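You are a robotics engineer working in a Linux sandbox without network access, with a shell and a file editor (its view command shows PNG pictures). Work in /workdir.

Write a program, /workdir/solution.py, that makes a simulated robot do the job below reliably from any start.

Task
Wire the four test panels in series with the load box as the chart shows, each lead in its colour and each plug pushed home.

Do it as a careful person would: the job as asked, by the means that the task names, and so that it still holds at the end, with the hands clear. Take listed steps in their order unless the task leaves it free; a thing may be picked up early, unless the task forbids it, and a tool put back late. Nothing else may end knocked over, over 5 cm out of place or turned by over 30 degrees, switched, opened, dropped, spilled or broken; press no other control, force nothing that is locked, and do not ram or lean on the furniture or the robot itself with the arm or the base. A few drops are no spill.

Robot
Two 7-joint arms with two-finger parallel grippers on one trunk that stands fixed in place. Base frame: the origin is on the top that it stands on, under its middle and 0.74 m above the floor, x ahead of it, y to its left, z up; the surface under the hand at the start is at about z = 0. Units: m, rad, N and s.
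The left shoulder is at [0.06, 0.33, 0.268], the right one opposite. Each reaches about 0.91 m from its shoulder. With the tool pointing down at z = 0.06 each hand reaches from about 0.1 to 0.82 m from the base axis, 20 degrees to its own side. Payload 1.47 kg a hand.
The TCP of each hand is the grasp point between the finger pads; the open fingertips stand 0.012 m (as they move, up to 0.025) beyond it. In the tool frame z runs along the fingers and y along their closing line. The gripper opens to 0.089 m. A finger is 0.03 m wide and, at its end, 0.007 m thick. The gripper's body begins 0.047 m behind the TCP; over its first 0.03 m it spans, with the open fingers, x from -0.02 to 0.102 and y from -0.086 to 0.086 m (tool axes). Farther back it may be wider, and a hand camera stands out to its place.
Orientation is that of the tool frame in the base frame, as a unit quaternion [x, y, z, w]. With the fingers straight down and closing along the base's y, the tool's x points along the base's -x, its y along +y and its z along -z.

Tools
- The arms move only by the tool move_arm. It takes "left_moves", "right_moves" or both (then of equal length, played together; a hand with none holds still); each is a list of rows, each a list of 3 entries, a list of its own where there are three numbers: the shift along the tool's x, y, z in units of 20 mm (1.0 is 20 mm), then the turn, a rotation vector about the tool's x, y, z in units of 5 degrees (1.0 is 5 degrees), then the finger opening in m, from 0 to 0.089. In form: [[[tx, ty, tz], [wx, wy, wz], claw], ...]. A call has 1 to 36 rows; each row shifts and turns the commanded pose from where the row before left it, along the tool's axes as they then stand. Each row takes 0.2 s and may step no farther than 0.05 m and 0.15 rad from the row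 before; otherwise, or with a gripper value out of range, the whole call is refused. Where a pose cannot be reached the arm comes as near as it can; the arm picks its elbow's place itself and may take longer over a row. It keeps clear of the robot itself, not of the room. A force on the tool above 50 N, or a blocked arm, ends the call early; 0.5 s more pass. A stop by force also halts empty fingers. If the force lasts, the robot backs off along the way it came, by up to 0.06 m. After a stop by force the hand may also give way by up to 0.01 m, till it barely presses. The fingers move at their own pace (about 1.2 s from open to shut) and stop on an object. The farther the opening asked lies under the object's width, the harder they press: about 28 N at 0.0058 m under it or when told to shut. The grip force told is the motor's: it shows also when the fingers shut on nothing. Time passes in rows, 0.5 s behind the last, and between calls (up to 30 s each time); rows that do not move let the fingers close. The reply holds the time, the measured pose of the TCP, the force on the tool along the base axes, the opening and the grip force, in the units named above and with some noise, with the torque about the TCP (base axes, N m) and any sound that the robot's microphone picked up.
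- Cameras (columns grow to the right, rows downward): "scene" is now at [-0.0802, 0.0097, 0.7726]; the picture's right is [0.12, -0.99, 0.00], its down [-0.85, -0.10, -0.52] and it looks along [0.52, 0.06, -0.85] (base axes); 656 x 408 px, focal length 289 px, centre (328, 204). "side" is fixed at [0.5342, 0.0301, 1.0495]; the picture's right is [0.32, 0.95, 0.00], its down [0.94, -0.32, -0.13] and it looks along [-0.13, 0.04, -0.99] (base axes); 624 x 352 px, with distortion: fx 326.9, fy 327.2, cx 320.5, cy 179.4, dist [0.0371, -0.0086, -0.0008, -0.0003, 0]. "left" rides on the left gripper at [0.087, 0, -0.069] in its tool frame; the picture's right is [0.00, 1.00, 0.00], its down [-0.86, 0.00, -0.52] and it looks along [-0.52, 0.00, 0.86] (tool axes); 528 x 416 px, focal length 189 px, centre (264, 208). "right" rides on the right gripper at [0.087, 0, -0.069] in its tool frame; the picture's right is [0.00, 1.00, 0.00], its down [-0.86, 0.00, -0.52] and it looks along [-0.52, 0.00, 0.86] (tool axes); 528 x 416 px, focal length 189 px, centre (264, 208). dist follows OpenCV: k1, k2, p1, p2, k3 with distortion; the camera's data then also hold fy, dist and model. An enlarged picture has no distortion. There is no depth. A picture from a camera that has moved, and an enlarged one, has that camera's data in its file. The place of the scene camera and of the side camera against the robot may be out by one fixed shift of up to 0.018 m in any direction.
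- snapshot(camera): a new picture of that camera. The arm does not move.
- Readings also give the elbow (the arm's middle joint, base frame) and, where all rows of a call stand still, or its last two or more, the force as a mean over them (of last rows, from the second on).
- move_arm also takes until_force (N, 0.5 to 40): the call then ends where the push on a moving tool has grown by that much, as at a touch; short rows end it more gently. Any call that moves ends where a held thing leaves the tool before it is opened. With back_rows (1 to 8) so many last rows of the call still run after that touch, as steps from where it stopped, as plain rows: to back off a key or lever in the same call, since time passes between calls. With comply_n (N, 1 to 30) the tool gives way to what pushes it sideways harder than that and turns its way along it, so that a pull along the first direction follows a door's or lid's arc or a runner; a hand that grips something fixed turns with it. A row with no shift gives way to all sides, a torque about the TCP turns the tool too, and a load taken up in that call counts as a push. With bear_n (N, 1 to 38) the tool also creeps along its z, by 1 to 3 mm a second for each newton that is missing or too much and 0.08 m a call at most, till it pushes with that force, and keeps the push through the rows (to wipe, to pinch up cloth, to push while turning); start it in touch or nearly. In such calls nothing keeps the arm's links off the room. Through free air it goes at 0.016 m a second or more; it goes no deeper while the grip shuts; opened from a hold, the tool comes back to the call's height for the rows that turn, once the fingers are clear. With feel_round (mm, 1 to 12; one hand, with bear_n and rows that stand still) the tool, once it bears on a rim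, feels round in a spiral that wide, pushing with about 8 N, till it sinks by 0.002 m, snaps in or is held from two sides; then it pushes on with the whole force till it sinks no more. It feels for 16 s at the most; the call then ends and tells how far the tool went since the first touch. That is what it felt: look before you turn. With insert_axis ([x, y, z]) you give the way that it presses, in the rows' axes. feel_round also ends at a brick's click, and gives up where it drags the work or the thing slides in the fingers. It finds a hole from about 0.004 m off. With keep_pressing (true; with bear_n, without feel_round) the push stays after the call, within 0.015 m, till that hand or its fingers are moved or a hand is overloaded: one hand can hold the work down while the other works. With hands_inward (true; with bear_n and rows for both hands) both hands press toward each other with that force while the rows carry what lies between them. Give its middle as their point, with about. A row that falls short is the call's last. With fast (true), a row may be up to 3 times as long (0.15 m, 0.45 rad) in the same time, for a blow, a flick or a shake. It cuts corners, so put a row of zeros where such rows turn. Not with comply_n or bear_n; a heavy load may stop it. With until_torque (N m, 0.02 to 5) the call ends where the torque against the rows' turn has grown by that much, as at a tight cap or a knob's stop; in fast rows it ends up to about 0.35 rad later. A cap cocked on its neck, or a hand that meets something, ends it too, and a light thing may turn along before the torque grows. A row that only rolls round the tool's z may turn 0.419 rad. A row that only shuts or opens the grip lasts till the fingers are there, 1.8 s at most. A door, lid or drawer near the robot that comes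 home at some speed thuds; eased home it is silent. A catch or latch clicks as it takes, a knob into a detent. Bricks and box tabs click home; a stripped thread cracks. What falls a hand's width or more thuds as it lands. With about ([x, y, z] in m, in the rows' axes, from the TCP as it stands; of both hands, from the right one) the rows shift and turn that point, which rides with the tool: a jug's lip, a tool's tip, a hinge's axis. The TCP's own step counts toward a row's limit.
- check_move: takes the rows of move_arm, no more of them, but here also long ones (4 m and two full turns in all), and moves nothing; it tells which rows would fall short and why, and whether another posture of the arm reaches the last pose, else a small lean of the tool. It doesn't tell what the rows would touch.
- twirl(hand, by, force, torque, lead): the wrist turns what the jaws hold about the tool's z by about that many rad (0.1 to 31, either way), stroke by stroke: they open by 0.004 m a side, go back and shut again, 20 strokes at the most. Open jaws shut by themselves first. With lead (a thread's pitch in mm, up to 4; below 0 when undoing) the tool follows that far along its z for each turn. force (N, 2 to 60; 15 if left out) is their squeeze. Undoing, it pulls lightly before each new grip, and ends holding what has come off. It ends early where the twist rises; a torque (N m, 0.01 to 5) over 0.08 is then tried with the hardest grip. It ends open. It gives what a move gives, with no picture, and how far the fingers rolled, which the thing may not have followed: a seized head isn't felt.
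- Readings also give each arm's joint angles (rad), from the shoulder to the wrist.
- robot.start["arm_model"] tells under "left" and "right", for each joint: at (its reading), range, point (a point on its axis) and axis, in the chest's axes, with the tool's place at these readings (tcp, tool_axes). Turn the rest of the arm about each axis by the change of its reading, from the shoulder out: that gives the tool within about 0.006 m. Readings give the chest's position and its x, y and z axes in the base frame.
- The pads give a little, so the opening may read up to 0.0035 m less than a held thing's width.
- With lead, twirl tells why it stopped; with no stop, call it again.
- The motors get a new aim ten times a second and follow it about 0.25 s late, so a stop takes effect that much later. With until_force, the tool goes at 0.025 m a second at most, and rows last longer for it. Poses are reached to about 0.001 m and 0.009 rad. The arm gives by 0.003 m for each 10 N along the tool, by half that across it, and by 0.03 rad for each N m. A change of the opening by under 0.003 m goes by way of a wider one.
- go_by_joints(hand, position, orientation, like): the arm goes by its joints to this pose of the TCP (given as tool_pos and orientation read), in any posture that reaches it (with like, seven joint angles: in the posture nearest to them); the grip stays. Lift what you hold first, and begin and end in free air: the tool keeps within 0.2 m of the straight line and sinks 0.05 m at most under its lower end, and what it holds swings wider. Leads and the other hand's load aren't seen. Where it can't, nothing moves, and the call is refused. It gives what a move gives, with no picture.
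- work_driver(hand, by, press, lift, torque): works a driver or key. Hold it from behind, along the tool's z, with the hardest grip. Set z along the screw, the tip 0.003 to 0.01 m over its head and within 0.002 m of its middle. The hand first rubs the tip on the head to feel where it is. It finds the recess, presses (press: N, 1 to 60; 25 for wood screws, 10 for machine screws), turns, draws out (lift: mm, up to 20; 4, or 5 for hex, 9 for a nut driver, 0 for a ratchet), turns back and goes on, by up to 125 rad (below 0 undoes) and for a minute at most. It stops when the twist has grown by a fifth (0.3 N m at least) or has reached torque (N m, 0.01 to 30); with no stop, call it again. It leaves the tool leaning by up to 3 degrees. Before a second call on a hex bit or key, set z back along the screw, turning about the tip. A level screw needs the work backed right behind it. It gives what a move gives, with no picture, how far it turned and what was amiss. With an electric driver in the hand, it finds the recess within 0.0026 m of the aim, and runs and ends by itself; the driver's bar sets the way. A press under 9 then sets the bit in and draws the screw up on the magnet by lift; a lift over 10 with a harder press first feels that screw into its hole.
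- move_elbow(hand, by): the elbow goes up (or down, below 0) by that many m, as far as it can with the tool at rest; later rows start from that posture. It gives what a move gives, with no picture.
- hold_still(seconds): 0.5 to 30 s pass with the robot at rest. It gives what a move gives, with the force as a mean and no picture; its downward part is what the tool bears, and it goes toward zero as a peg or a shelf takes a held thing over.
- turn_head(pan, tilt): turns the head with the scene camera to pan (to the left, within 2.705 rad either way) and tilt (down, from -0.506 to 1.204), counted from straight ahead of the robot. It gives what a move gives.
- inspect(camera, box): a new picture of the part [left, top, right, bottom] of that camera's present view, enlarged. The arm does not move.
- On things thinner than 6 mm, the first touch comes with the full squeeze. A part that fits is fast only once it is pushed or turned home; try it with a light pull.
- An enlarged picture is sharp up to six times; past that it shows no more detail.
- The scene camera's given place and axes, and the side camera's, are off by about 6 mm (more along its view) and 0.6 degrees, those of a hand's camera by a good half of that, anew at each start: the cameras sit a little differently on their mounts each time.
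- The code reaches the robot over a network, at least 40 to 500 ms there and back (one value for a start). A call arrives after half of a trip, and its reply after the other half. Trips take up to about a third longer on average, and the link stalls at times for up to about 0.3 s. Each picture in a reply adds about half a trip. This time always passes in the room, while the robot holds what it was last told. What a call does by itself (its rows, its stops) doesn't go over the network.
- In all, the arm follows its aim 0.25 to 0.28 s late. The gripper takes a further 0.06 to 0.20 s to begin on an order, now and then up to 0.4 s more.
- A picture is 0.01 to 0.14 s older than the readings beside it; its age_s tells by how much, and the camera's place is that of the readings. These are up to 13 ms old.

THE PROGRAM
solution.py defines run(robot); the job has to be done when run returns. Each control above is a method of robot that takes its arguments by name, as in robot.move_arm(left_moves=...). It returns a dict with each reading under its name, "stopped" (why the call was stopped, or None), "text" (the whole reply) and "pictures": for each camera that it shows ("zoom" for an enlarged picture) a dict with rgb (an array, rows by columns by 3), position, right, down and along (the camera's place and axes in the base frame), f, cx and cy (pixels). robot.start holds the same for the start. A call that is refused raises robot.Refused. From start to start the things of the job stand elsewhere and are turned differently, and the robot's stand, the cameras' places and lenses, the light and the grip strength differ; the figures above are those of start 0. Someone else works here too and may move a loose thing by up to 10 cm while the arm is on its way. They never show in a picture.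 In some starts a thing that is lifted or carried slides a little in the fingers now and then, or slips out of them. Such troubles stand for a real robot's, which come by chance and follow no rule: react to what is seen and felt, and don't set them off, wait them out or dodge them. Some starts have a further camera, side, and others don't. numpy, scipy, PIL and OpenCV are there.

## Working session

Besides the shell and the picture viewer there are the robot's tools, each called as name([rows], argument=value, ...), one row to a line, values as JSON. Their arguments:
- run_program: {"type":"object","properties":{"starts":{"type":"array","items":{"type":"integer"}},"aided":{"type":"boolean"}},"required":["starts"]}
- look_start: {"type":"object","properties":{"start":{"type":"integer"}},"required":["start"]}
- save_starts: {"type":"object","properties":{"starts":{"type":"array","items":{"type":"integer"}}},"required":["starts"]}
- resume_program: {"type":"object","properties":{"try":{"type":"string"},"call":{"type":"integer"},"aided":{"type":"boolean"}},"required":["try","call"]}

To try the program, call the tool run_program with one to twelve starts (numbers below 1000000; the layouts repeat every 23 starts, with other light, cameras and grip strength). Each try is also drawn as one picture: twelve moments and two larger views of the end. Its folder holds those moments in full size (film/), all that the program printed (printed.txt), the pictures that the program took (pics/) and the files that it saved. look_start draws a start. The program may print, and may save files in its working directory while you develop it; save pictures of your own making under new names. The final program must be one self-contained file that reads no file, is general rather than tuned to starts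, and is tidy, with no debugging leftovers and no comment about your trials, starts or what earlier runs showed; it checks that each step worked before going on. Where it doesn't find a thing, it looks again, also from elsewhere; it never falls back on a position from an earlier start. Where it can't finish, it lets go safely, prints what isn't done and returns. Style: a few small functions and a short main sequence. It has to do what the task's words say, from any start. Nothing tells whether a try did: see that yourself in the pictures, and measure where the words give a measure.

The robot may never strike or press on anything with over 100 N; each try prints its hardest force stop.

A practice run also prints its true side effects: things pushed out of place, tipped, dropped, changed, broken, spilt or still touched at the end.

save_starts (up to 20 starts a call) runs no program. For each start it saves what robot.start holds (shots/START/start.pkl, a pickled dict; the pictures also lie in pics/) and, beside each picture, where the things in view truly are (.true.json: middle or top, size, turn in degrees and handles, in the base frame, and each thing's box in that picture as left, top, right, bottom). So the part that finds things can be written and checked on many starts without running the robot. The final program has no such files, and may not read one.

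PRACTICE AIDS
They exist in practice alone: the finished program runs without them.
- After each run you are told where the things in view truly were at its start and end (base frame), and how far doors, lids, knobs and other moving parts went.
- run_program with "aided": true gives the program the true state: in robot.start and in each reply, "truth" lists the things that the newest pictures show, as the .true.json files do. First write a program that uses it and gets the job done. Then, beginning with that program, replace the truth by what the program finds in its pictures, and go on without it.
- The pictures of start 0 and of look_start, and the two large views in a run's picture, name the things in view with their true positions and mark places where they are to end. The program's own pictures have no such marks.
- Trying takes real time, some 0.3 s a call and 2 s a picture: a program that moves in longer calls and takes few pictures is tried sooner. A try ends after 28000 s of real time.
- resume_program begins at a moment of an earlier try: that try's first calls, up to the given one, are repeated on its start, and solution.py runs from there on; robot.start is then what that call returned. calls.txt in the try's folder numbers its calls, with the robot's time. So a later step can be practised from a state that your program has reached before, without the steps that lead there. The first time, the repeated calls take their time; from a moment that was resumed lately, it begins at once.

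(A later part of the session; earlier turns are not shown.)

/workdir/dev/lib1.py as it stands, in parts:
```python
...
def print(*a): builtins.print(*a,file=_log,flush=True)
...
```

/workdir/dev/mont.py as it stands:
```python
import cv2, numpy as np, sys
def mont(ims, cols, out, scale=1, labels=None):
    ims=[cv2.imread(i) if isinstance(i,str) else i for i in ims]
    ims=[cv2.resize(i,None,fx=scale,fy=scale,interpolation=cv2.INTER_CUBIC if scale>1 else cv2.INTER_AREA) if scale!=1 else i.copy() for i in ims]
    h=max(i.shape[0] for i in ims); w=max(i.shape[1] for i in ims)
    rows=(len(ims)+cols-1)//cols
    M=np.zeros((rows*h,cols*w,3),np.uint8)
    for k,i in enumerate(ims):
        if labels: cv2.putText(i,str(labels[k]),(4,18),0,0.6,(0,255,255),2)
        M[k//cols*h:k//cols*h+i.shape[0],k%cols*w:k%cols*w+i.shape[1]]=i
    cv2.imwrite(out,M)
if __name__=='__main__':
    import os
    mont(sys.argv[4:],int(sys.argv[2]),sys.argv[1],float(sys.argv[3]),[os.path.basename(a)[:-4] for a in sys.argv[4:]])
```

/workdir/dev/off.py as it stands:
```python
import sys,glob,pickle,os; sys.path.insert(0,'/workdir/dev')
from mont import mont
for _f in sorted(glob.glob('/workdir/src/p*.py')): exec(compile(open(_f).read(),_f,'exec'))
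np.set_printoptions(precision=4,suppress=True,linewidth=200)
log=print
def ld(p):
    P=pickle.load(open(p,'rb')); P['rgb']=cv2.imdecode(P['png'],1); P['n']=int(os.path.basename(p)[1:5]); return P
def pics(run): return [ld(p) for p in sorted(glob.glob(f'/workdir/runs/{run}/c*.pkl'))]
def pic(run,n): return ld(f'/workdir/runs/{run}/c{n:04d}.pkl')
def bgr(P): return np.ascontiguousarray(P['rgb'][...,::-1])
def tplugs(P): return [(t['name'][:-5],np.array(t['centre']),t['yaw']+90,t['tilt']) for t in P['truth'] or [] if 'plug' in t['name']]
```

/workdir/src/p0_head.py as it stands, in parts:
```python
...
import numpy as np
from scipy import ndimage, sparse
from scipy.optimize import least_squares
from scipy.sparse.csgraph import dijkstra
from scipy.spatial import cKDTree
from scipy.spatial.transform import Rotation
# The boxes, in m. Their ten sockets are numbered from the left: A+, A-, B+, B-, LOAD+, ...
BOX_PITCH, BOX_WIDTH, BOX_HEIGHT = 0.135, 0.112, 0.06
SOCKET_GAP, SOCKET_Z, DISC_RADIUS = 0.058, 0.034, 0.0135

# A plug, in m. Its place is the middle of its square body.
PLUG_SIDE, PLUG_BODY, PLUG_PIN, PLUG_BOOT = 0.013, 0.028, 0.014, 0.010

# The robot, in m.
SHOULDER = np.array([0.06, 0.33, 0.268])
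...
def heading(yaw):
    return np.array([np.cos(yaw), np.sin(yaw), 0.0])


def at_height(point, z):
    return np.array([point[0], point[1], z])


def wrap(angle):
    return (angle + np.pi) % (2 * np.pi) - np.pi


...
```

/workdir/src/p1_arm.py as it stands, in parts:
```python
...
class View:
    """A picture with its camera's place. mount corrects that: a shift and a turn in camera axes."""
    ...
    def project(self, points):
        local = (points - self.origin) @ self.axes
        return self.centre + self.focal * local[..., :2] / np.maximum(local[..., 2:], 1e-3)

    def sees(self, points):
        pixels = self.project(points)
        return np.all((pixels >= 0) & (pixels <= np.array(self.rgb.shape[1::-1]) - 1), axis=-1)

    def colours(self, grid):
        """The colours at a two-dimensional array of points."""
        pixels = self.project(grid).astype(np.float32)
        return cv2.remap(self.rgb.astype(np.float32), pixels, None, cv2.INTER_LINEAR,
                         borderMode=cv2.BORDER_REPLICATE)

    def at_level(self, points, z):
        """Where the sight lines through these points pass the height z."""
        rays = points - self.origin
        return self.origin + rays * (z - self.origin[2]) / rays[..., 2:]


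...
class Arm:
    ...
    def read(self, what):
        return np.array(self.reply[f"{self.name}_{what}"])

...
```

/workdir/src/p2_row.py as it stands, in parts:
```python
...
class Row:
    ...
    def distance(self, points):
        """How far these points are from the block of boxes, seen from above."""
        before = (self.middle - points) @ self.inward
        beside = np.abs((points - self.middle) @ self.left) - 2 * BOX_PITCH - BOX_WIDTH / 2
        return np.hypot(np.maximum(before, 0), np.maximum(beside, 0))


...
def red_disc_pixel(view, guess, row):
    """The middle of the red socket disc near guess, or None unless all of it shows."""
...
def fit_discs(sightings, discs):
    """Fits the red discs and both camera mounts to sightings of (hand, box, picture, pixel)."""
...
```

View /workdir/tmp/a.png

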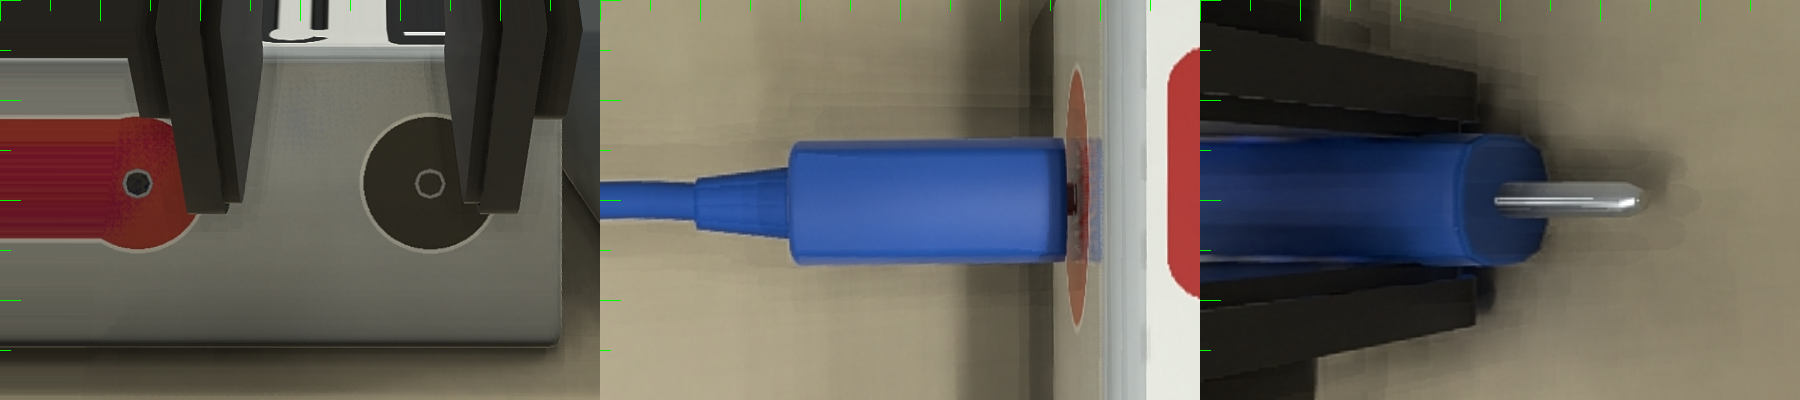

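View /workdir/tmp/b.png

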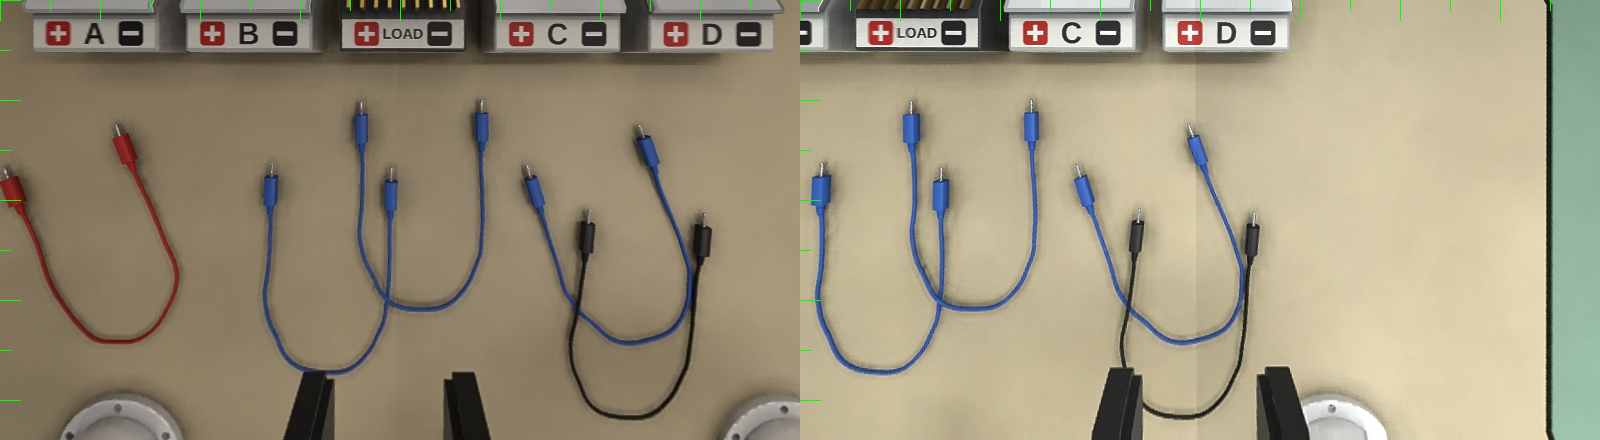

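```bash
cd /workdir; python3 - <<'E'
s=open('src/p0_head.py').read()
s=s.replace("0.135, 0.112, 0.06","0.135, 0.111, 0.058").replace("0.058, 0.034, 0.0135","0.0585, 0.034, 0.0135")
s=s.replace("0.013, 0.028, 0.014, 0.010\n","0.013, 0.028, 0.014, 0.010\nCABLE_LENGTH = 0.36\n")
s=s.replace("from scipy import ndimage, sparse\n","from scipy import ndimage\n").replace("from scipy.sparse.csgraph import dijkstra\n","")
open('src/p0_head.py','w').write(s)
E
cat > src/p3_leads.py <<'E'
# ---------------------------------------------------------------- the leads

@dataclass(eq=False)
class Plug:
    colour: str
    place: np.ndarray
    yaw: float
    score: float = 1.0
    socket: int = None
    mate: "Plug" = None
    cable: np.ndarray = None
    curl: float = 0.0

    def point(self, ahead, left=0.0):
        return (self.place + np.multiply.outer(ahead, heading(self.yaw))
                + np.multiply.outer(left, heading(self.yaw + np.pi / 2)))


class TableMap:
    """A view laid flat on the table, with how strongly each cell shows each colour of lead."""
    CELL = 0.001

    def __init__(self, view, row, middle, half_size):
        self.view, self.row = view, row
        self.corner = middle[:2] - half_size
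        x, y = np.meshgrid(*(np.arange(0, 2 * half, self.CELL) for half in half_size), indexing="ij")
        self.grid = np.stack([x, y, 0 * x], axis=-1) + at_height(self.corner, PLUG_SIDE / 2)
        self.seen = (view.sees(self.grid) & (row.distance(self.grid) > 0.001)
                     & (row.distance(view.at_level(self.grid, BOX_HEIGHT)) > 0.001))
        self.rgb = view.colours(self.grid)
        self.rgb[~self.seen] = np.median(self.rgb[self.seen], axis=0)
        table = cv2.medianBlur(self.rgb.astype(np.uint8), 61)
        red, green, blue = np.moveaxis(cv2.GaussianBlur(self.rgb, (0, 0), 0.6) / (table + 1.0), -1, 0)
        self.shows = {"blue": np.clip((blue - red - 0.12) / 0.45, 0, 1),
                      "red": np.clip((red - green - 0.08) / 0.3, 0, 1)}
        self.shows["black"] = (np.clip((0.8 - red) / 0.3, 0, 1) * (1 - self.shows["red"])
                               * np.clip((0.5 - blue + red) / 0.2, 0, 1))
        self.shows["blue"] *= np.clip((blue - 0.5) / 0.3, 0, 1)
        self.anything = np.clip(sum(self.shows.values()), 0, 1)

    def sample(self, layer, points):
        cells = np.moveaxis((points[..., :2] - self.corner) / self.CELL, -1, 0)
        return ndimage.map_coordinates(layer, cells, order=1)


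def patch(ahead, left):
    """Points a millimetre apart over a rectangle given by its bounds in mm, as ahead and left in m."""
    return np.reshape(np.meshgrid(np.arange(ahead[0], ahead[1] + 0.5), np.arange(left[0], left[1] + 0.5)),
                      (2, -1)) / 1000


PLUG_PATTERN = [
    (0.55, patch((-13, 13), (-5.5, 5.5))),
    (0.15, patch((10, 13), (-5.5, 5.5))),
    (0.30, patch((-32, -16), (-1, 1))),
    (-0.35, patch((15.5, 20), (-6, 6))),
    (-0.15, patch((20, 30), (-1, 1))),
    (-0.35, np.hstack([patch((-13, 13), (8, 12)), patch((-13, 13), (-12, -8))])),
    (-0.25, np.hstack([patch((-22, -16), (5, 8)), patch((-22, -16), (-8, -5))])),
]


def plug_kernel(yaw):
    kernel = np.zeros((71, 71), np.float32)
    for weight, (ahead, left) in PLUG_PATTERN:
        cells = Plug("", np.zeros(3), yaw).point(ahead, left)[:, :2] / TableMap.CELL + 35
        low = np.floor(cells).astype(int)
        for corner in itertools.product((0, 1), repeat=2):
            share = np.prod(1 - np.abs(cells - low - corner), axis=1)
            np.add.at(kernel, tuple((low + corner).T), weight * share / len(cells))
    return kernel


def find_plugs(table, colour, least=0.55):
    """The plugs of this colour that lie on the table, the clearest first."""
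    layer = table.shows[colour].astype(np.float32)
    yaws = np.radians(np.arange(-180, 180, 4))
    scores = np.array([cv2.filter2D(layer, -1, plug_kernel(yaw), borderType=cv2.BORDER_CONSTANT)
                       for yaw in yaws])
    best, plugs = scores.max(axis=0), []
    while best.max() > least:
        cell = np.unravel_index(best.argmax(), best.shape)
        by_yaw = scores[:, cell[0], cell[1]]
        weights = np.maximum(by_yaw - by_yaw.max() + 0.06, 0)
        plugs.append(Plug(colour, table.grid[cell], np.angle(weights @ np.exp(1j * yaws)), best[cell]))
        offset = table.grid - plugs[-1].place
        best[(np.abs(offset @ heading(plugs[-1].yaw)) < 0.024)
             & (np.abs(offset @ heading(plugs[-1].yaw + np.pi / 2)) < 0.0105)] = 0
    return plugs


def trace_cable(table, plug, others):
    """Follows the cable from a plug for its known length, along all smooth ways at once.

    Gives the cheapest way as (cost, points, curl) for each other plug as its end, and for any end under None.
    """
    step, turns = 0.004, np.array([0, 0.05, -0.05, 0.13, -0.13, 0.25, -0.25, 0.45, -0.45])
    layer = np.maximum(table.shows[plug.colour], np.maximum(0.55 * table.anything, 0.4 * ~table.seen))
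    layer = cv2.GaussianBlur(layer, (0, 0), 0.8)
    tail = -PLUG_BODY / 2 - PLUG_BOOT
    places, yaws, costs = plug.point(np.array([tail])), np.array([plug.yaw + np.pi]), np.zeros(1)
    history, ends = [], {}
    for count in range(1, int(1.15 * CABLE_LENGTH / step)):
        parents = np.repeat(np.arange(len(costs)), len(turns))
        turn = np.tile(turns, len(costs))
        yaws = yaws[parents] + turn
        places = places[parents] + step * np.column_stack([np.cos(yaws), np.sin(yaws), 0 * yaws])
        costs = costs[parents] + 10 * turn ** 2 + 3 * (1 - table.sample(layer, places)) ** 2
        order = np.argsort(costs)
        cells = np.round(np.column_stack([places[order, :2] / 0.0015, yaws[order] / 0.07])) @ [1e8, 1e4, 1]
        keep = order[np.sort(np.unique(cells, return_index=True)[1])[:2500]]
        places, yaws, costs = places[keep], yaws[keep], costs[keep]
        history.append((places, parents[keep]))
        length_cost = ((count * step - CABLE_LENGTH) / 0.01) ** 2
        for other in [None, *others]:
            total = costs + length_cost
            if other:
                total = total + (np.sum((places - other.point(tail)) ** 2, axis=1) / 0.003 ** 2
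                                 + (wrap(yaws - other.yaw) / 0.3) ** 2)
            if other not in ends or total.min() < ends[other][0]:
                ends[other] = total.min(), count, total.argmin(), yaws[total.argmin()] - plug.yaw - np.pi
    ways = {}
    for other, (cost, count, index, curl) in ends.items():
        points = []
        for places, parents in reversed(history[:count]):
            points.append(places[index])
            index = parents[index]
        ways[other] = cost, np.array(points[::-1]), curl
    return ways


def pairings(plugs):
    """Every way to join plugs in twos, where a plug may also stay alone (joined to None)."""
    if not plugs:
        yield []
        return
    for mate in [None, *plugs[1:]]:
        for rest in pairings([plug for plug in plugs[1:] if plug is not mate]):
            yield [(plugs[0], mate), *rest]


def join_plugs(table, plugs):
    """Gives each plug its cable and the plug at that cable's other end."""
    ways = {plug: trace_cable(table, plug, [other for other in plugs if other is not plug]) for plug in plugs}

    def cost(pairs):
        return sum((ways[a][b][0] + ways[b][a][0]) / 2 if b else 50 for a, b in pairs)

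    ranked = sorted(pairings(plugs), key=cost)
    for a, b in ranked[0]:
        for plug, mate in ((a, b), (b, a)):
            if plug:
                plug.mate, (plug.cost, plug.cable, plug.curl) = mate, ways[plug][mate]
    return cost(ranked[1]) - cost(ranked[0]) if len(ranked) > 1 else np.inf


E
cat >> dev/off.py <<'E'
def draw(T,plugs):
    im=np.ascontiguousarray(T.rgb.astype('u1')[...,::-1])
    px=lambda p: np.round((p[...,:2]-T.corner)[...,::-1]/T.CELL).astype(np.int32)
    cols=[(0,255,0),(0,255,255),(255,0,255),(255,255,0),(255,255,255),(0,128,255)]; done=[];k=0
    for p in plugs:
        cv2.polylines(im,[px(p.point(np.array([-.014,.014,.028,.014,-.014]),np.array([.009,.009,0,-.009,-.009])))],True,(0,255,0))
        if p.cable is not None and p not in done:
            cv2.polylines(im,[px(p.cable)],False,cols[k%6]); k+=1; done.append(p.mate)
    return im[::-1,::-1]
def err(p,P):
    c=[(np.linalg.norm((t[1]-p.point(0.002))[:2]),t) for t in tplugs(P) if t[0]==p.colour]
    if not c: return 'none'
    d,t=min(c,key=lambda a:a[0]); return f"{d*1000:.1f}mm/{np.degrees(wrap(p.yaw-np.radians(t[2]))):.0f}d"
E
cat > dev/t1.py <<'E'
exec(open('dev/off.py').read()); import time
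ims=[]
for run,mid in [('008_start0',[.468,.077]),('008_start1',[.468,.077]),('008_start10',[.418,.126]),('008_start3',[.468,.027])]:
    D=np.array([[mid[0],mid[1]+.135*(2-k),.034] for k in range(5)]); PP=pics(run); row=Row(D);S=[]
    for P in PP:
        cam=P['kw']['camera']
        if cam=='scene' or P['position'][2]>0.35 or ('box' in P['kw']): continue
        h=int(cam=='right'); v=View(P)
        for k in range(5):
            if v.sees(D[k]) and v.project(D[k])[1]<300:
                px=red_disc_pixel(v,D[k],row)
                if px is not None: S.append((h,k,P,px))
    D,M,r=fit_discs(S,D)
    Q=[P for P in PP if P['position'][2]>0.35 and P['kw']['camera']!='scene' and 'box' in P['kw']]
    for k,col in ((0,'red'),(2,'blue'),(4,'black')):
        P=dict(Q[k]); P['rgb']=np.hstack([Q[k]['rgb'],Q[k+1]['rgb']]); P['truth']=Q[k]['truth']+Q[k+1]['truth']
        v=View(P,M[k//4]); t=time.time()
        T=TableMap(v,row,v.origin-[0.16,0,0],np.array([.22,.45])); pl=find_plugs(T,col,0.4)
        print(run,col,[(round(float(p.score),2),err(p,P)) for p in pl])
        pl=pl[:6 if col=='blue' else 2]; m=join_plugs(T,pl)
        print('   margin',round(m,1),[(round(p.cost),len(p.cable)*4,round(np.degrees(p.curl))) for p in pl],round(time.time()-t,1))
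        if col=='blue': ims.append(draw(T,pl))
mont(ims,2,'tmp/a.png')
E
python3 dev/t1.py
```

```text
008_start0 red [(0.96, '0.3mm/-1d'), (0.96, '0.3mm/1d'), (0.55, '166.5mm/-172d'), (0.53, '191.7mm/-111d'), (0.5, '176.9mm/86d'), (0.5, '134.8mm/-179d'), (0.49, '101.6mm/97d'), (0.49, '113.9mm/82d'), (0.49, '46.6mm/-153d'), (0.49, '138.8mm/85d'), (0.48, '85.6mm/58d'), (0.48, '125.3mm/68d'), (0.47, '185.4mm/155d'), (0.47, '43.8mm/170d'), (0.47, '154.2mm/-70d'), (0.46, '69.7mm/-153d'), (0.44, '98.1mm/152d'), (0.44, '73.5mm/-120d'), (0.43, '105.3mm/-54d')]
   margin 92.7 [(8, 376, -176), (7, 376, 179)] 2.5
008_start0 blue [(0.94, '0.7mm/1d'), (0.93, '1.2mm/2d'), (0.93, '1.2mm/-3d'), (0.92, '0.9mm/-2d'), (0.91, '2.9mm/-5d'), (0.91, '2.0mm/-2d'), (0.53, '109.1mm/116d'), (0.52, '97.2mm/-170d'), (0.51, '172.6mm/-150d'), (0.49, '106.7mm/-143d'), (0.48, '109.9mm/45d'), (0.48, '102.8mm/-71d'), (0.48, '132.7mm/135d'), (0.47, '103.5mm/-174d'), (0.47, '45.8mm/-171d'), (0.46, '90.5mm/89d'), (0.46, '76.5mm/62d'), (0.46, '44.3mm/169d'), (0.46, '45.7mm/-166d'), (0.46, '142.0mm/65d'), (0.45, '43.5mm/168d'), (0.45, '187.0mm/-94d'), (0.45, '185.0mm/77d'), (0.45, '45.2mm/170d'), (0.45, '95.2mm/172d'), (0.44, '109.1mm/176d'), (0.44, '69.5mm/-21d'), (0.44, '78.0mm/-147d'), (0.44, '98.6mm/-177d'), (0.44, '95.3mm/90d'), (0.43, '106.8mm/97d'), (0.43, '185.7mm/133d'), (0.43, '192.2mm/-102d'), (0.43, '54.8mm/-146d'), (0.43, '61.9mm/73d'), (0.41, '43.7mm/168d'), (0.4, '82.4mm/30d'), (0.4, '52.1mm/46d'), (0.4, '64.4mm/-12d'), (0.4, '137.6mm/-162d'), (0.4, '169.4mm/47d')]
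   margin 74.9 [(13, 376, 179), (12, 380, 175), (12, 380, -174), (14, 376, -178), (25, 376, -170), (25, 376, 172)] 4.3
008_start0 black [(0.87, '0.7mm/-1d'), (0.77, '0.9mm/-2d'), (0.68, '283.7mm/-167d'), (0.68, '269.7mm/-160d'), (0.68, '244.8mm/-146d'), (0.67, '247.2mm/108d'), (0.66, '210.0mm/45d'), (0.65, '328.5mm/25d'), (0.64, '249.9mm/3d'), (0.59, '124.1mm/36d'), (0.59, '195.7mm/114d'), (0.58, '208.5mm/9d'), (0.58, '243.4mm/39d'), (0.56, '374.5mm/-155d'), (0.56, '131.8mm/-172d'), (0.55, '96.4mm/12d'), (0.55, '174.6mm/69d'), (0.49, '177.6mm/-60d'), (0.48, '152.3mm/-166d'), (0.47, '159.3mm/169d'), (0.47, '28.5mm/164d'), (0.47, '312.6mm/-171d'), (0.46, '311.4mm/-71d'), (0.46, '49.7mm/-165d'), (0.46, '305.0mm/-96d'), (0.46, '292.4mm/-94d'), (0.46, '295.1mm/-79d'), (0.46, '300.5mm/-77d'), (0.45, '297.2mm/-63d'), (0.45, '55.2mm/173d'), (0.45, '291.3mm/-89d'), (0.45, '291.7mm/-79d'), (0.45, '291.6mm/-79d'), (0.45, '292.8mm/-91d'), (0.44, '294.3mm/-86d'), (0.44, '298.1mm/-82d'), (0.44, '321.9mm/-85d'), (0.44, '317.0mm/-85d'), (0.44, '311.5mm/-57d'), (0.44, '306.8mm/-57d'), (0.44, '329.0mm/-97d'), (0.44, '300.8mm/-68d'), (0.44, '303.7mm/-72d'), (0.44, '348.9mm/-90d'), (0.44, '355.0mm/-52d'), (0.44, '338.5mm/-66d'), (0.43, '315.5mm/-107d'), (0.43, '361.6mm/-63d'), (0.43, '83.1mm/-176d'), (0.43, '324.0mm/139d'), (0.42, '279.6mm/-156d'), (0.41, '138.2mm/120d'), (0.41, '181.9mm/-74d'), (0.41, '86.8mm/118d'), (0.4, '86.5mm/-72d')]
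   margin 89.0 [(11, 384, 178), (11, 384, -174)] 2.7
008_start1 red [(0.98, '0.1mm/-1d'), (0.95, '1.0mm/3d'), (0.55, '172.9mm/75d'), (0.53, '191.7mm/-113d'), (0.53, '159.3mm/-165d'), (0.5, '132.4mm/-169d'), (0.5, '183.5mm/152d'), (0.5, '102.7mm/116d'), (0.49, '114.2mm/62d'), (0.49, '89.2mm/73d'), (0.49, '51.7mm/-146d'), (0.49, '151.7mm/-54d'), (0.48, '133.9mm/88d'), (0.47, '48.1mm/173d'), (0.46, '77.6mm/75d'), (0.45, '69.5mm/-163d'), (0.44, '100.8mm/158d'), (0.44, '73.8mm/-131d'), (0.43, '27.8mm/-163d')]
   margin 92.1 [(8, 380, -176), (8, 380, 178)] 2.6
008_start1 blue [(0.95, '1.1mm/2d'), (0.94, '1.1mm/-0d'), (0.94, '0.3mm/-0d'), (0.93, '2.6mm/-4d'), (0.93, '2.1mm/-1d'), (0.91, '0.9mm/-1d'), (0.62, '113.8mm/85d'), (0.56, '103.9mm/-150d'), (0.54, '143.7mm/39d'), (0.53, '188.3mm/-96d'), (0.52, '183.1mm/87d'), (0.52, '111.5mm/179d'), (0.52, '176.9mm/-142d'), (0.52, '124.9mm/-87d'), (0.51, '169.1mm/-149d'), (0.49, '115.8mm/46d'), (0.48, '165.9mm/170d'), (0.47, '140.8mm/57d'), (0.47, '66.9mm/127d'), (0.47, '127.8mm/-72d'), (0.47, '54.5mm/73d'), (0.47, '44.9mm/-164d'), (0.46, '44.1mm/169d'), (0.46, '44.0mm/169d'), (0.46, '124.8mm/-164d'), (0.46, '100.1mm/54d'), (0.46, '76.2mm/142d'), (0.45, '175.6mm/-96d'), (0.45, '33.6mm/-165d'), (0.45, '81.6mm/-175d'), (0.45, '77.7mm/-153d'), (0.45, '138.2mm/172d'), (0.45, '45.1mm/166d'), (0.45, '83.8mm/59d'), (0.44, '44.7mm/169d'), (0.44, '110.3mm/-153d'), (0.44, '110.5mm/-22d'), (0.43, '43.2mm/25d'), (0.43, '163.3mm/177d'), (0.43, '179.8mm/136d'), (0.43, '79.9mm/-175d'), (0.43, '81.7mm/10d'), (0.43, '97.0mm/-112d'), (0.42, '86.1mm/52d'), (0.42, '23.7mm/-81d'), (0.42, '139.5mm/-65d'), (0.42, '54.2mm/-139d'), (0.41, '29.4mm/-157d'), (0.41, '60.5mm/-94d'), (0.41, '48.6mm/-64d'), (0.4, '58.0mm/-72d')]
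   margin 88.2 [(12, 376, 179), (12, 376, -181), (9, 380, 179), (9, 376, -179), (9, 376, 182), (10, 380, -178)] 4.8
008_start1 black [(0.88, '1.5mm/1d'), (0.76, '370.9mm/-1d'), (0.73, '1.5mm/-2d'), (0.72, '181.9mm/-179d'), (0.71, '191.4mm/-78d'), (0.69, '191.9mm/-78d'), (0.67, '149.0mm/20d'), (0.67, '188.6mm/178d'), (0.67, '348.3mm/-173d'), (0.62, '152.5mm/-6d'), (0.6, '146.2mm/-174d'), (0.57, '144.7mm/27d'), (0.56, '178.5mm/-88d'), (0.56, '67.3mm/174d'), (0.55, '190.5mm/-91d'), (0.54, '179.5mm/102d'), (0.53, '147.6mm/-9d'), (0.52, '178.3mm/179d'), (0.52, '142.2mm/-9d'), (0.52, '66.3mm/2d'), (0.52, '176.8mm/82d'), (0.51, '181.0mm/131d'), (0.5, '340.6mm/-121d'), (0.5, '196.7mm/105d'), (0.5, '349.5mm/157d'), (0.5, '164.5mm/-147d'), (0.5, '347.5mm/-117d'), (0.5, '334.1mm/-138d'), (0.5, '329.4mm/33d'), (0.5, '322.4mm/125d'), (0.5, '315.7mm/-115d'), (0.5, '177.4mm/-104d'), (0.5, '326.5mm/-64d'), (0.49, '304.3mm/122d'), (0.49, '320.6mm/-68d'), (0.49, '134.4mm/-67d'), (0.49, '108.8mm/16d'), (0.49, '314.6mm/-132d'), (0.49, '311.7mm/141d'), (0.49, '330.4mm/-52d'), (0.49, '302.8mm/-115d'), (0.49, '310.3mm/-97d'), (0.49, '309.7mm/-102d'), (0.49, '307.5mm/-82d'), (0.49, '319.3mm/133d'), (0.49, '305.6mm/-33d'), (0.49, '300.9mm/-84d'), (0.49, '300.8mm/-123d'), (0.49, '302.9mm/-86d'), (0.49, '305.0mm/-84d'), (0.49, '174.5mm/-91d'), (0.49, '292.5mm/71d'), (0.48, '295.9mm/73d'), (0.48, '118.6mm/-154d'), (0.48, '300.8mm/-69d'), (0.48, '152.7mm/-158d'), (0.48, '176.4mm/-105d'), (0.48, '42.3mm/165d'), (0.47, '180.8mm/-90d'), (0.47, '181.9mm/-154d'), (0.46, '224.9mm/-91d'), (0.46, '180.0mm/-71d'), (0.46, '42.5mm/-170d'), (0.45, '243.0mm/122d'), (0.45, '282.5mm/105d'), (0.45, '182.8mm/-173d'), (0.44, '410.5mm/98d'), (0.42, '92.4mm/-149d'), (0.42, '258.9mm/-167d'), (0.41, '311.0mm/-2d'), (0.41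, '94.8mm/-175d')]
   margin 15268.4 [(9, 360, 182), (0, 360, 6)] 3.1
008_start10 red [(0.98, '0.9mm/-0d'), (0.97, '1.0mm/2d'), (0.53, '167.7mm/-163d'), (0.51, '193.0mm/-111d'), (0.51, '130.8mm/-174d'), (0.49, '101.5mm/100d'), (0.49, '186.1mm/134d'), (0.49, '153.9mm/-60d'), (0.48, '112.8mm/110d'), (0.48, '48.3mm/-136d'), (0.48, '90.8mm/105d'), (0.48, '143.4mm/149d'), (0.47, '129.0mm/126d'), (0.47, '69.5mm/-156d'), (0.47, '44.1mm/170d'), (0.45, '79.0mm/82d'), (0.44, '66.2mm/-136d'), (0.43, '101.9mm/-26d'), (0.43, '91.9mm/52d'), (0.43, '83.4mm/-150d'), (0.41, '29.6mm/-162d')]
   margin 91.4 [(9, 380, -175), (9, 380, 176)] 3.5
008_start10 blue [(0.94, '1.2mm/0d'), (0.93, '1.7mm/-2d'), (0.93, '0.3mm/0d'), (0.92, '1.2mm/2d'), (0.92, '1.5mm/-0d'), (0.82, '1.6mm/1d'), (0.62, '40.3mm/-78d'), (0.61, '74.7mm/103d'), (0.54, '60.1mm/172d'), (0.52, '29.2mm/169d'), (0.51, '173.2mm/-149d'), (0.51, '122.6mm/104d'), (0.51, '172.5mm/-150d'), (0.5, '43.7mm/170d'), (0.5, '109.7mm/44d'), (0.49, '65.3mm/100d'), (0.49, '68.3mm/154d'), (0.49, '63.7mm/158d'), (0.49, '57.6mm/135d'), (0.49, '134.4mm/127d'), (0.49, '130.1mm/-164d'), (0.48, '55.2mm/45d'), (0.48, '59.2mm/167d'), (0.48, '119.7mm/56d'), (0.47, '50.4mm/-167d'), (0.47, '62.5mm/152d'), (0.47, '186.5mm/-90d'), (0.46, '151.4mm/161d'), (0.46, '46.6mm/-169d'), (0.46, '167.5mm/155d'), (0.46, '186.7mm/90d'), (0.46, '130.6mm/-84d'), (0.46, '141.2mm/55d'), (0.46, '153.0mm/167d'), (0.46, '93.2mm/17d'), (0.45, '104.6mm/73d'), (0.45, '74.9mm/-133d'), (0.45, '45.7mm/170d'), (0.45, '68.8mm/121d'), (0.45, '101.3mm/-173d'), (0.44, '74.5mm/9d'), (0.44, '186.5mm/109d'), (0.44, '119.7mm/-103d'), (0.44, '64.2mm/-158d'), (0.43, '65.7mm/-164d'), (0.43, '103.8mm/-27d'), (0.43, '187.6mm/-93d'), (0.42, '174.0mm/159d'), (0.42, '71.6mm/-146d'), (0.42, '30.1mm/168d'),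 (0.42, '85.9mm/27d'), (0.41, '82.6mm/-123d')]
   margin 88.8 [(10, 376, -178), (8, 376, -178), (11, 384, 183), (10, 376, 178), (12, 384, -178), (9, 376, 179)] 5.9
008_start10 black [(0.81, '1.3mm/-0d'), (0.78, '1.3mm/-2d'), (0.73, '281.6mm/-22d'), (0.59, '442.7mm/160d'), (0.59, '305.4mm/-4d'), (0.54, '285.7mm/-32d'), (0.52, '279.4mm/-41d'), (0.51, '301.6mm/29d'), (0.51, '172.6mm/-151d'), (0.51, '187.3mm/-93d'), (0.51, '47.4mm/172d'), (0.5, '169.9mm/160d'), (0.5, '186.9mm/89d'), (0.49, '137.2mm/-43d'), (0.48, '273.0mm/148d'), (0.47, '279.4mm/-163d'), (0.47, '115.6mm/-50d'), (0.47, '52.0mm/-170d'), (0.47, '269.4mm/91d'), (0.47, '280.7mm/-148d'), (0.46, '285.9mm/-123d'), (0.46, '290.3mm/-130d'), (0.46, '282.4mm/-138d'), (0.46, '146.5mm/44d'), (0.46, '407.4mm/37d'), (0.46, '296.9mm/-127d'), (0.46, '370.6mm/-142d'), (0.46, '301.1mm/-125d'), (0.46, '279.5mm/-74d'), (0.46, '354.8mm/-105d'), (0.46, '341.0mm/-131d'), (0.46, '419.2mm/90d'), (0.46, '323.7mm/-93d'), (0.46, '307.3mm/-137d'), (0.46, '84.7mm/-158d'), (0.46, '333.5mm/-89d'), (0.46, '394.1mm/36d'), (0.46, '316.4mm/-111d'), (0.45, '346.9mm/-83d'), (0.45, '379.0mm/-122d'), (0.45, '360.8mm/-78d'), (0.45, '113.9mm/55d'), (0.45, '390.2mm/-147d'), (0.44, '303.3mm/109d'), (0.44, '82.1mm/76d'), (0.44, '79.1mm/-175d'), (0.42, '27.3mm/-163d'), (0.42, '65.6mm/178d'), (0.42, '271.8mm/80d'), (0.41, '186.8mm/-115d'), (0.41, '358.3mm/-26d'), (0.41, '144.1mm/76d'), (0.41, '97.2mm/156d'), (0.4, '52.4mm/-117d'), (0.4, '37.3mm/-6d')]
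   margin 90.9 [(9, 380, 179), (9, 380, -179)] 2.9
008_start3 red [(0.96, '0.8mm/1d'), (0.95, '0.7mm/1d'), (0.53, '164.3mm/-159d'), (0.5, '133.8mm/-179d'), (0.5, '190.4mm/-115d'), (0.49, '46.0mm/-168d'), (0.48, '102.9mm/68d'), (0.48, '114.6mm/58d'), (0.47, '133.7mm/117d'), (0.46, '86.0mm/37d'), (0.46, '44.5mm/169d'), (0.45, '183.6mm/144d'), (0.45, '70.9mm/-172d'), (0.45, '154.1mm/-82d'), (0.44, '73.1mm/-125d'), (0.44, '96.3mm/151d'), (0.43, '103.1mm/-20d'), (0.41, '56.8mm/-148d')]
   margin 91.5 [(8, 376, -181), (9, 376, 179)] 3.0
008_start3 blue [(0.92, '0.6mm/0d'), (0.92, '2.6mm/-3d'), (0.92, '0.6mm/3d'), (0.9, '0.6mm/2d'), (0.87, '1.1mm/1d'), (0.86, '1.5mm/0d'), (0.59, '118.6mm/60d'), (0.57, '101.5mm/87d'), (0.55, '89.7mm/-172d'), (0.52, '172.9mm/-151d'), (0.52, '163.6mm/160d'), (0.51, '108.1mm/168d'), (0.49, '126.7mm/-177d'), (0.49, '121.1mm/142d'), (0.49, '170.5mm/-148d'), (0.48, '105.1mm/106d'), (0.47, '137.6mm/178d'), (0.47, '45.6mm/-169d'), (0.46, '164.2mm/157d'), (0.46, '76.8mm/162d'), (0.46, '145.3mm/142d'), (0.46, '45.3mm/167d'), (0.46, '43.4mm/170d'), (0.46, '185.0mm/100d'), (0.46, '44.7mm/170d'), (0.46, '109.8mm/118d'), (0.46, '190.7mm/-99d'), (0.46, '46.7mm/-165d'), (0.46, '78.3mm/-140d'), (0.45, '94.6mm/120d'), (0.45, '74.9mm/177d'), (0.45, '82.8mm/-144d'), (0.45, '124.7mm/-57d'), (0.45, '48.8mm/-168d'), (0.44, '70.4mm/162d'), (0.44, '60.6mm/-33d'), (0.43, '53.2mm/-110d'), (0.43, '79.3mm/-14d'), (0.43, '94.8mm/157d'), (0.43, '56.1mm/-162d'), (0.42, '106.1mm/-35d'), (0.42, '188.3mm/-112d'), (0.42, '42.0mm/159d'), (0.41, '180.3mm/-151d'), (0.41, '65.2mm/74d')]
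   margin 85.1 [(11, 376, -178), (10, 376, -178), (11, 376, 178), (15, 376, 167), (10, 376, 178), (15, 376, -164)] 5.4
008_start3 black [(0.82, '1.3mm/-1d'), (0.73, '260.6mm/29d'), (0.73, '1.3mm/-3d'), (0.67, '322.2mm/-50d'), (0.63, '318.0mm/-147d'), (0.62, '253.8mm/116d'), (0.61, '312.3mm/7d'), (0.6, '226.4mm/56d'), (0.55, '231.0mm/13d'), (0.54, '304.3mm/54d'), (0.51, '187.2mm/-91d'), (0.5, '183.0mm/85d'), (0.5, '171.0mm/160d'), (0.49, '132.5mm/-67d'), (0.48, '240.9mm/-160d'), (0.48, '170.3mm/-151d'), (0.48, '54.2mm/173d'), (0.47, '27.0mm/166d'), (0.47, '113.3mm/60d'), (0.47, '148.0mm/-120d'), (0.47, '27.0mm/165d'), (0.47, '222.1mm/147d'), (0.47, '212.6mm/-82d'), (0.47, '216.0mm/-46d'), (0.47, '212.4mm/-48d'), (0.46, '213.8mm/-56d'), (0.46, '226.4mm/-99d'), (0.46, '119.6mm/-168d'), (0.46, '220.4mm/-74d'), (0.46, '212.1mm/-69d'), (0.46, '214.9mm/-96d'), (0.46, '54.2mm/-168d'), (0.46, '129.6mm/119d'), (0.46, '217.6mm/-38d'), (0.46, '226.2mm/-97d'), (0.46, '294.9mm/50d'), (0.46, '208.4mm/144d'), (0.46, '221.5mm/-41d'), (0.46, '232.6mm/107d'), (0.45, '231.8mm/-58d'), (0.45, '227.3mm/106d'), (0.45, '242.4mm/133d'), (0.45, '261.8mm/-104d'), (0.45, '100.7mm/117d'), (0.45, '288.5mm/-35d'), (0.45, '261.5mm/157d'), (0.45, '276.5mm/-85d'), (0.45, '79.9mm/-170d'), (0.44, '340.6mm/157d'), (0.44, '139.0mm/76d'), (0.44, '241.1mm/-78d'), (0.44, '273.2mm/96d'), (0.44, '92.8mm/-117d'), (0.44, '449.7mm/124d'), (0.44, '356.7mm/37d'), (0.44, '60.2mm/-60d'), (0.43, '207.9mm/129d'), (0.43, '85.1mm/129d'), (0.43, '77.2mm/-68d'), (0.42, '213.5mm/137d'), (0.41, '443.4mm/25d'), (0.41, '125.7mm/-63d')]
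   margin 8422.7 [(4, 360, 183), (0, 360, 6)] 3.3
```

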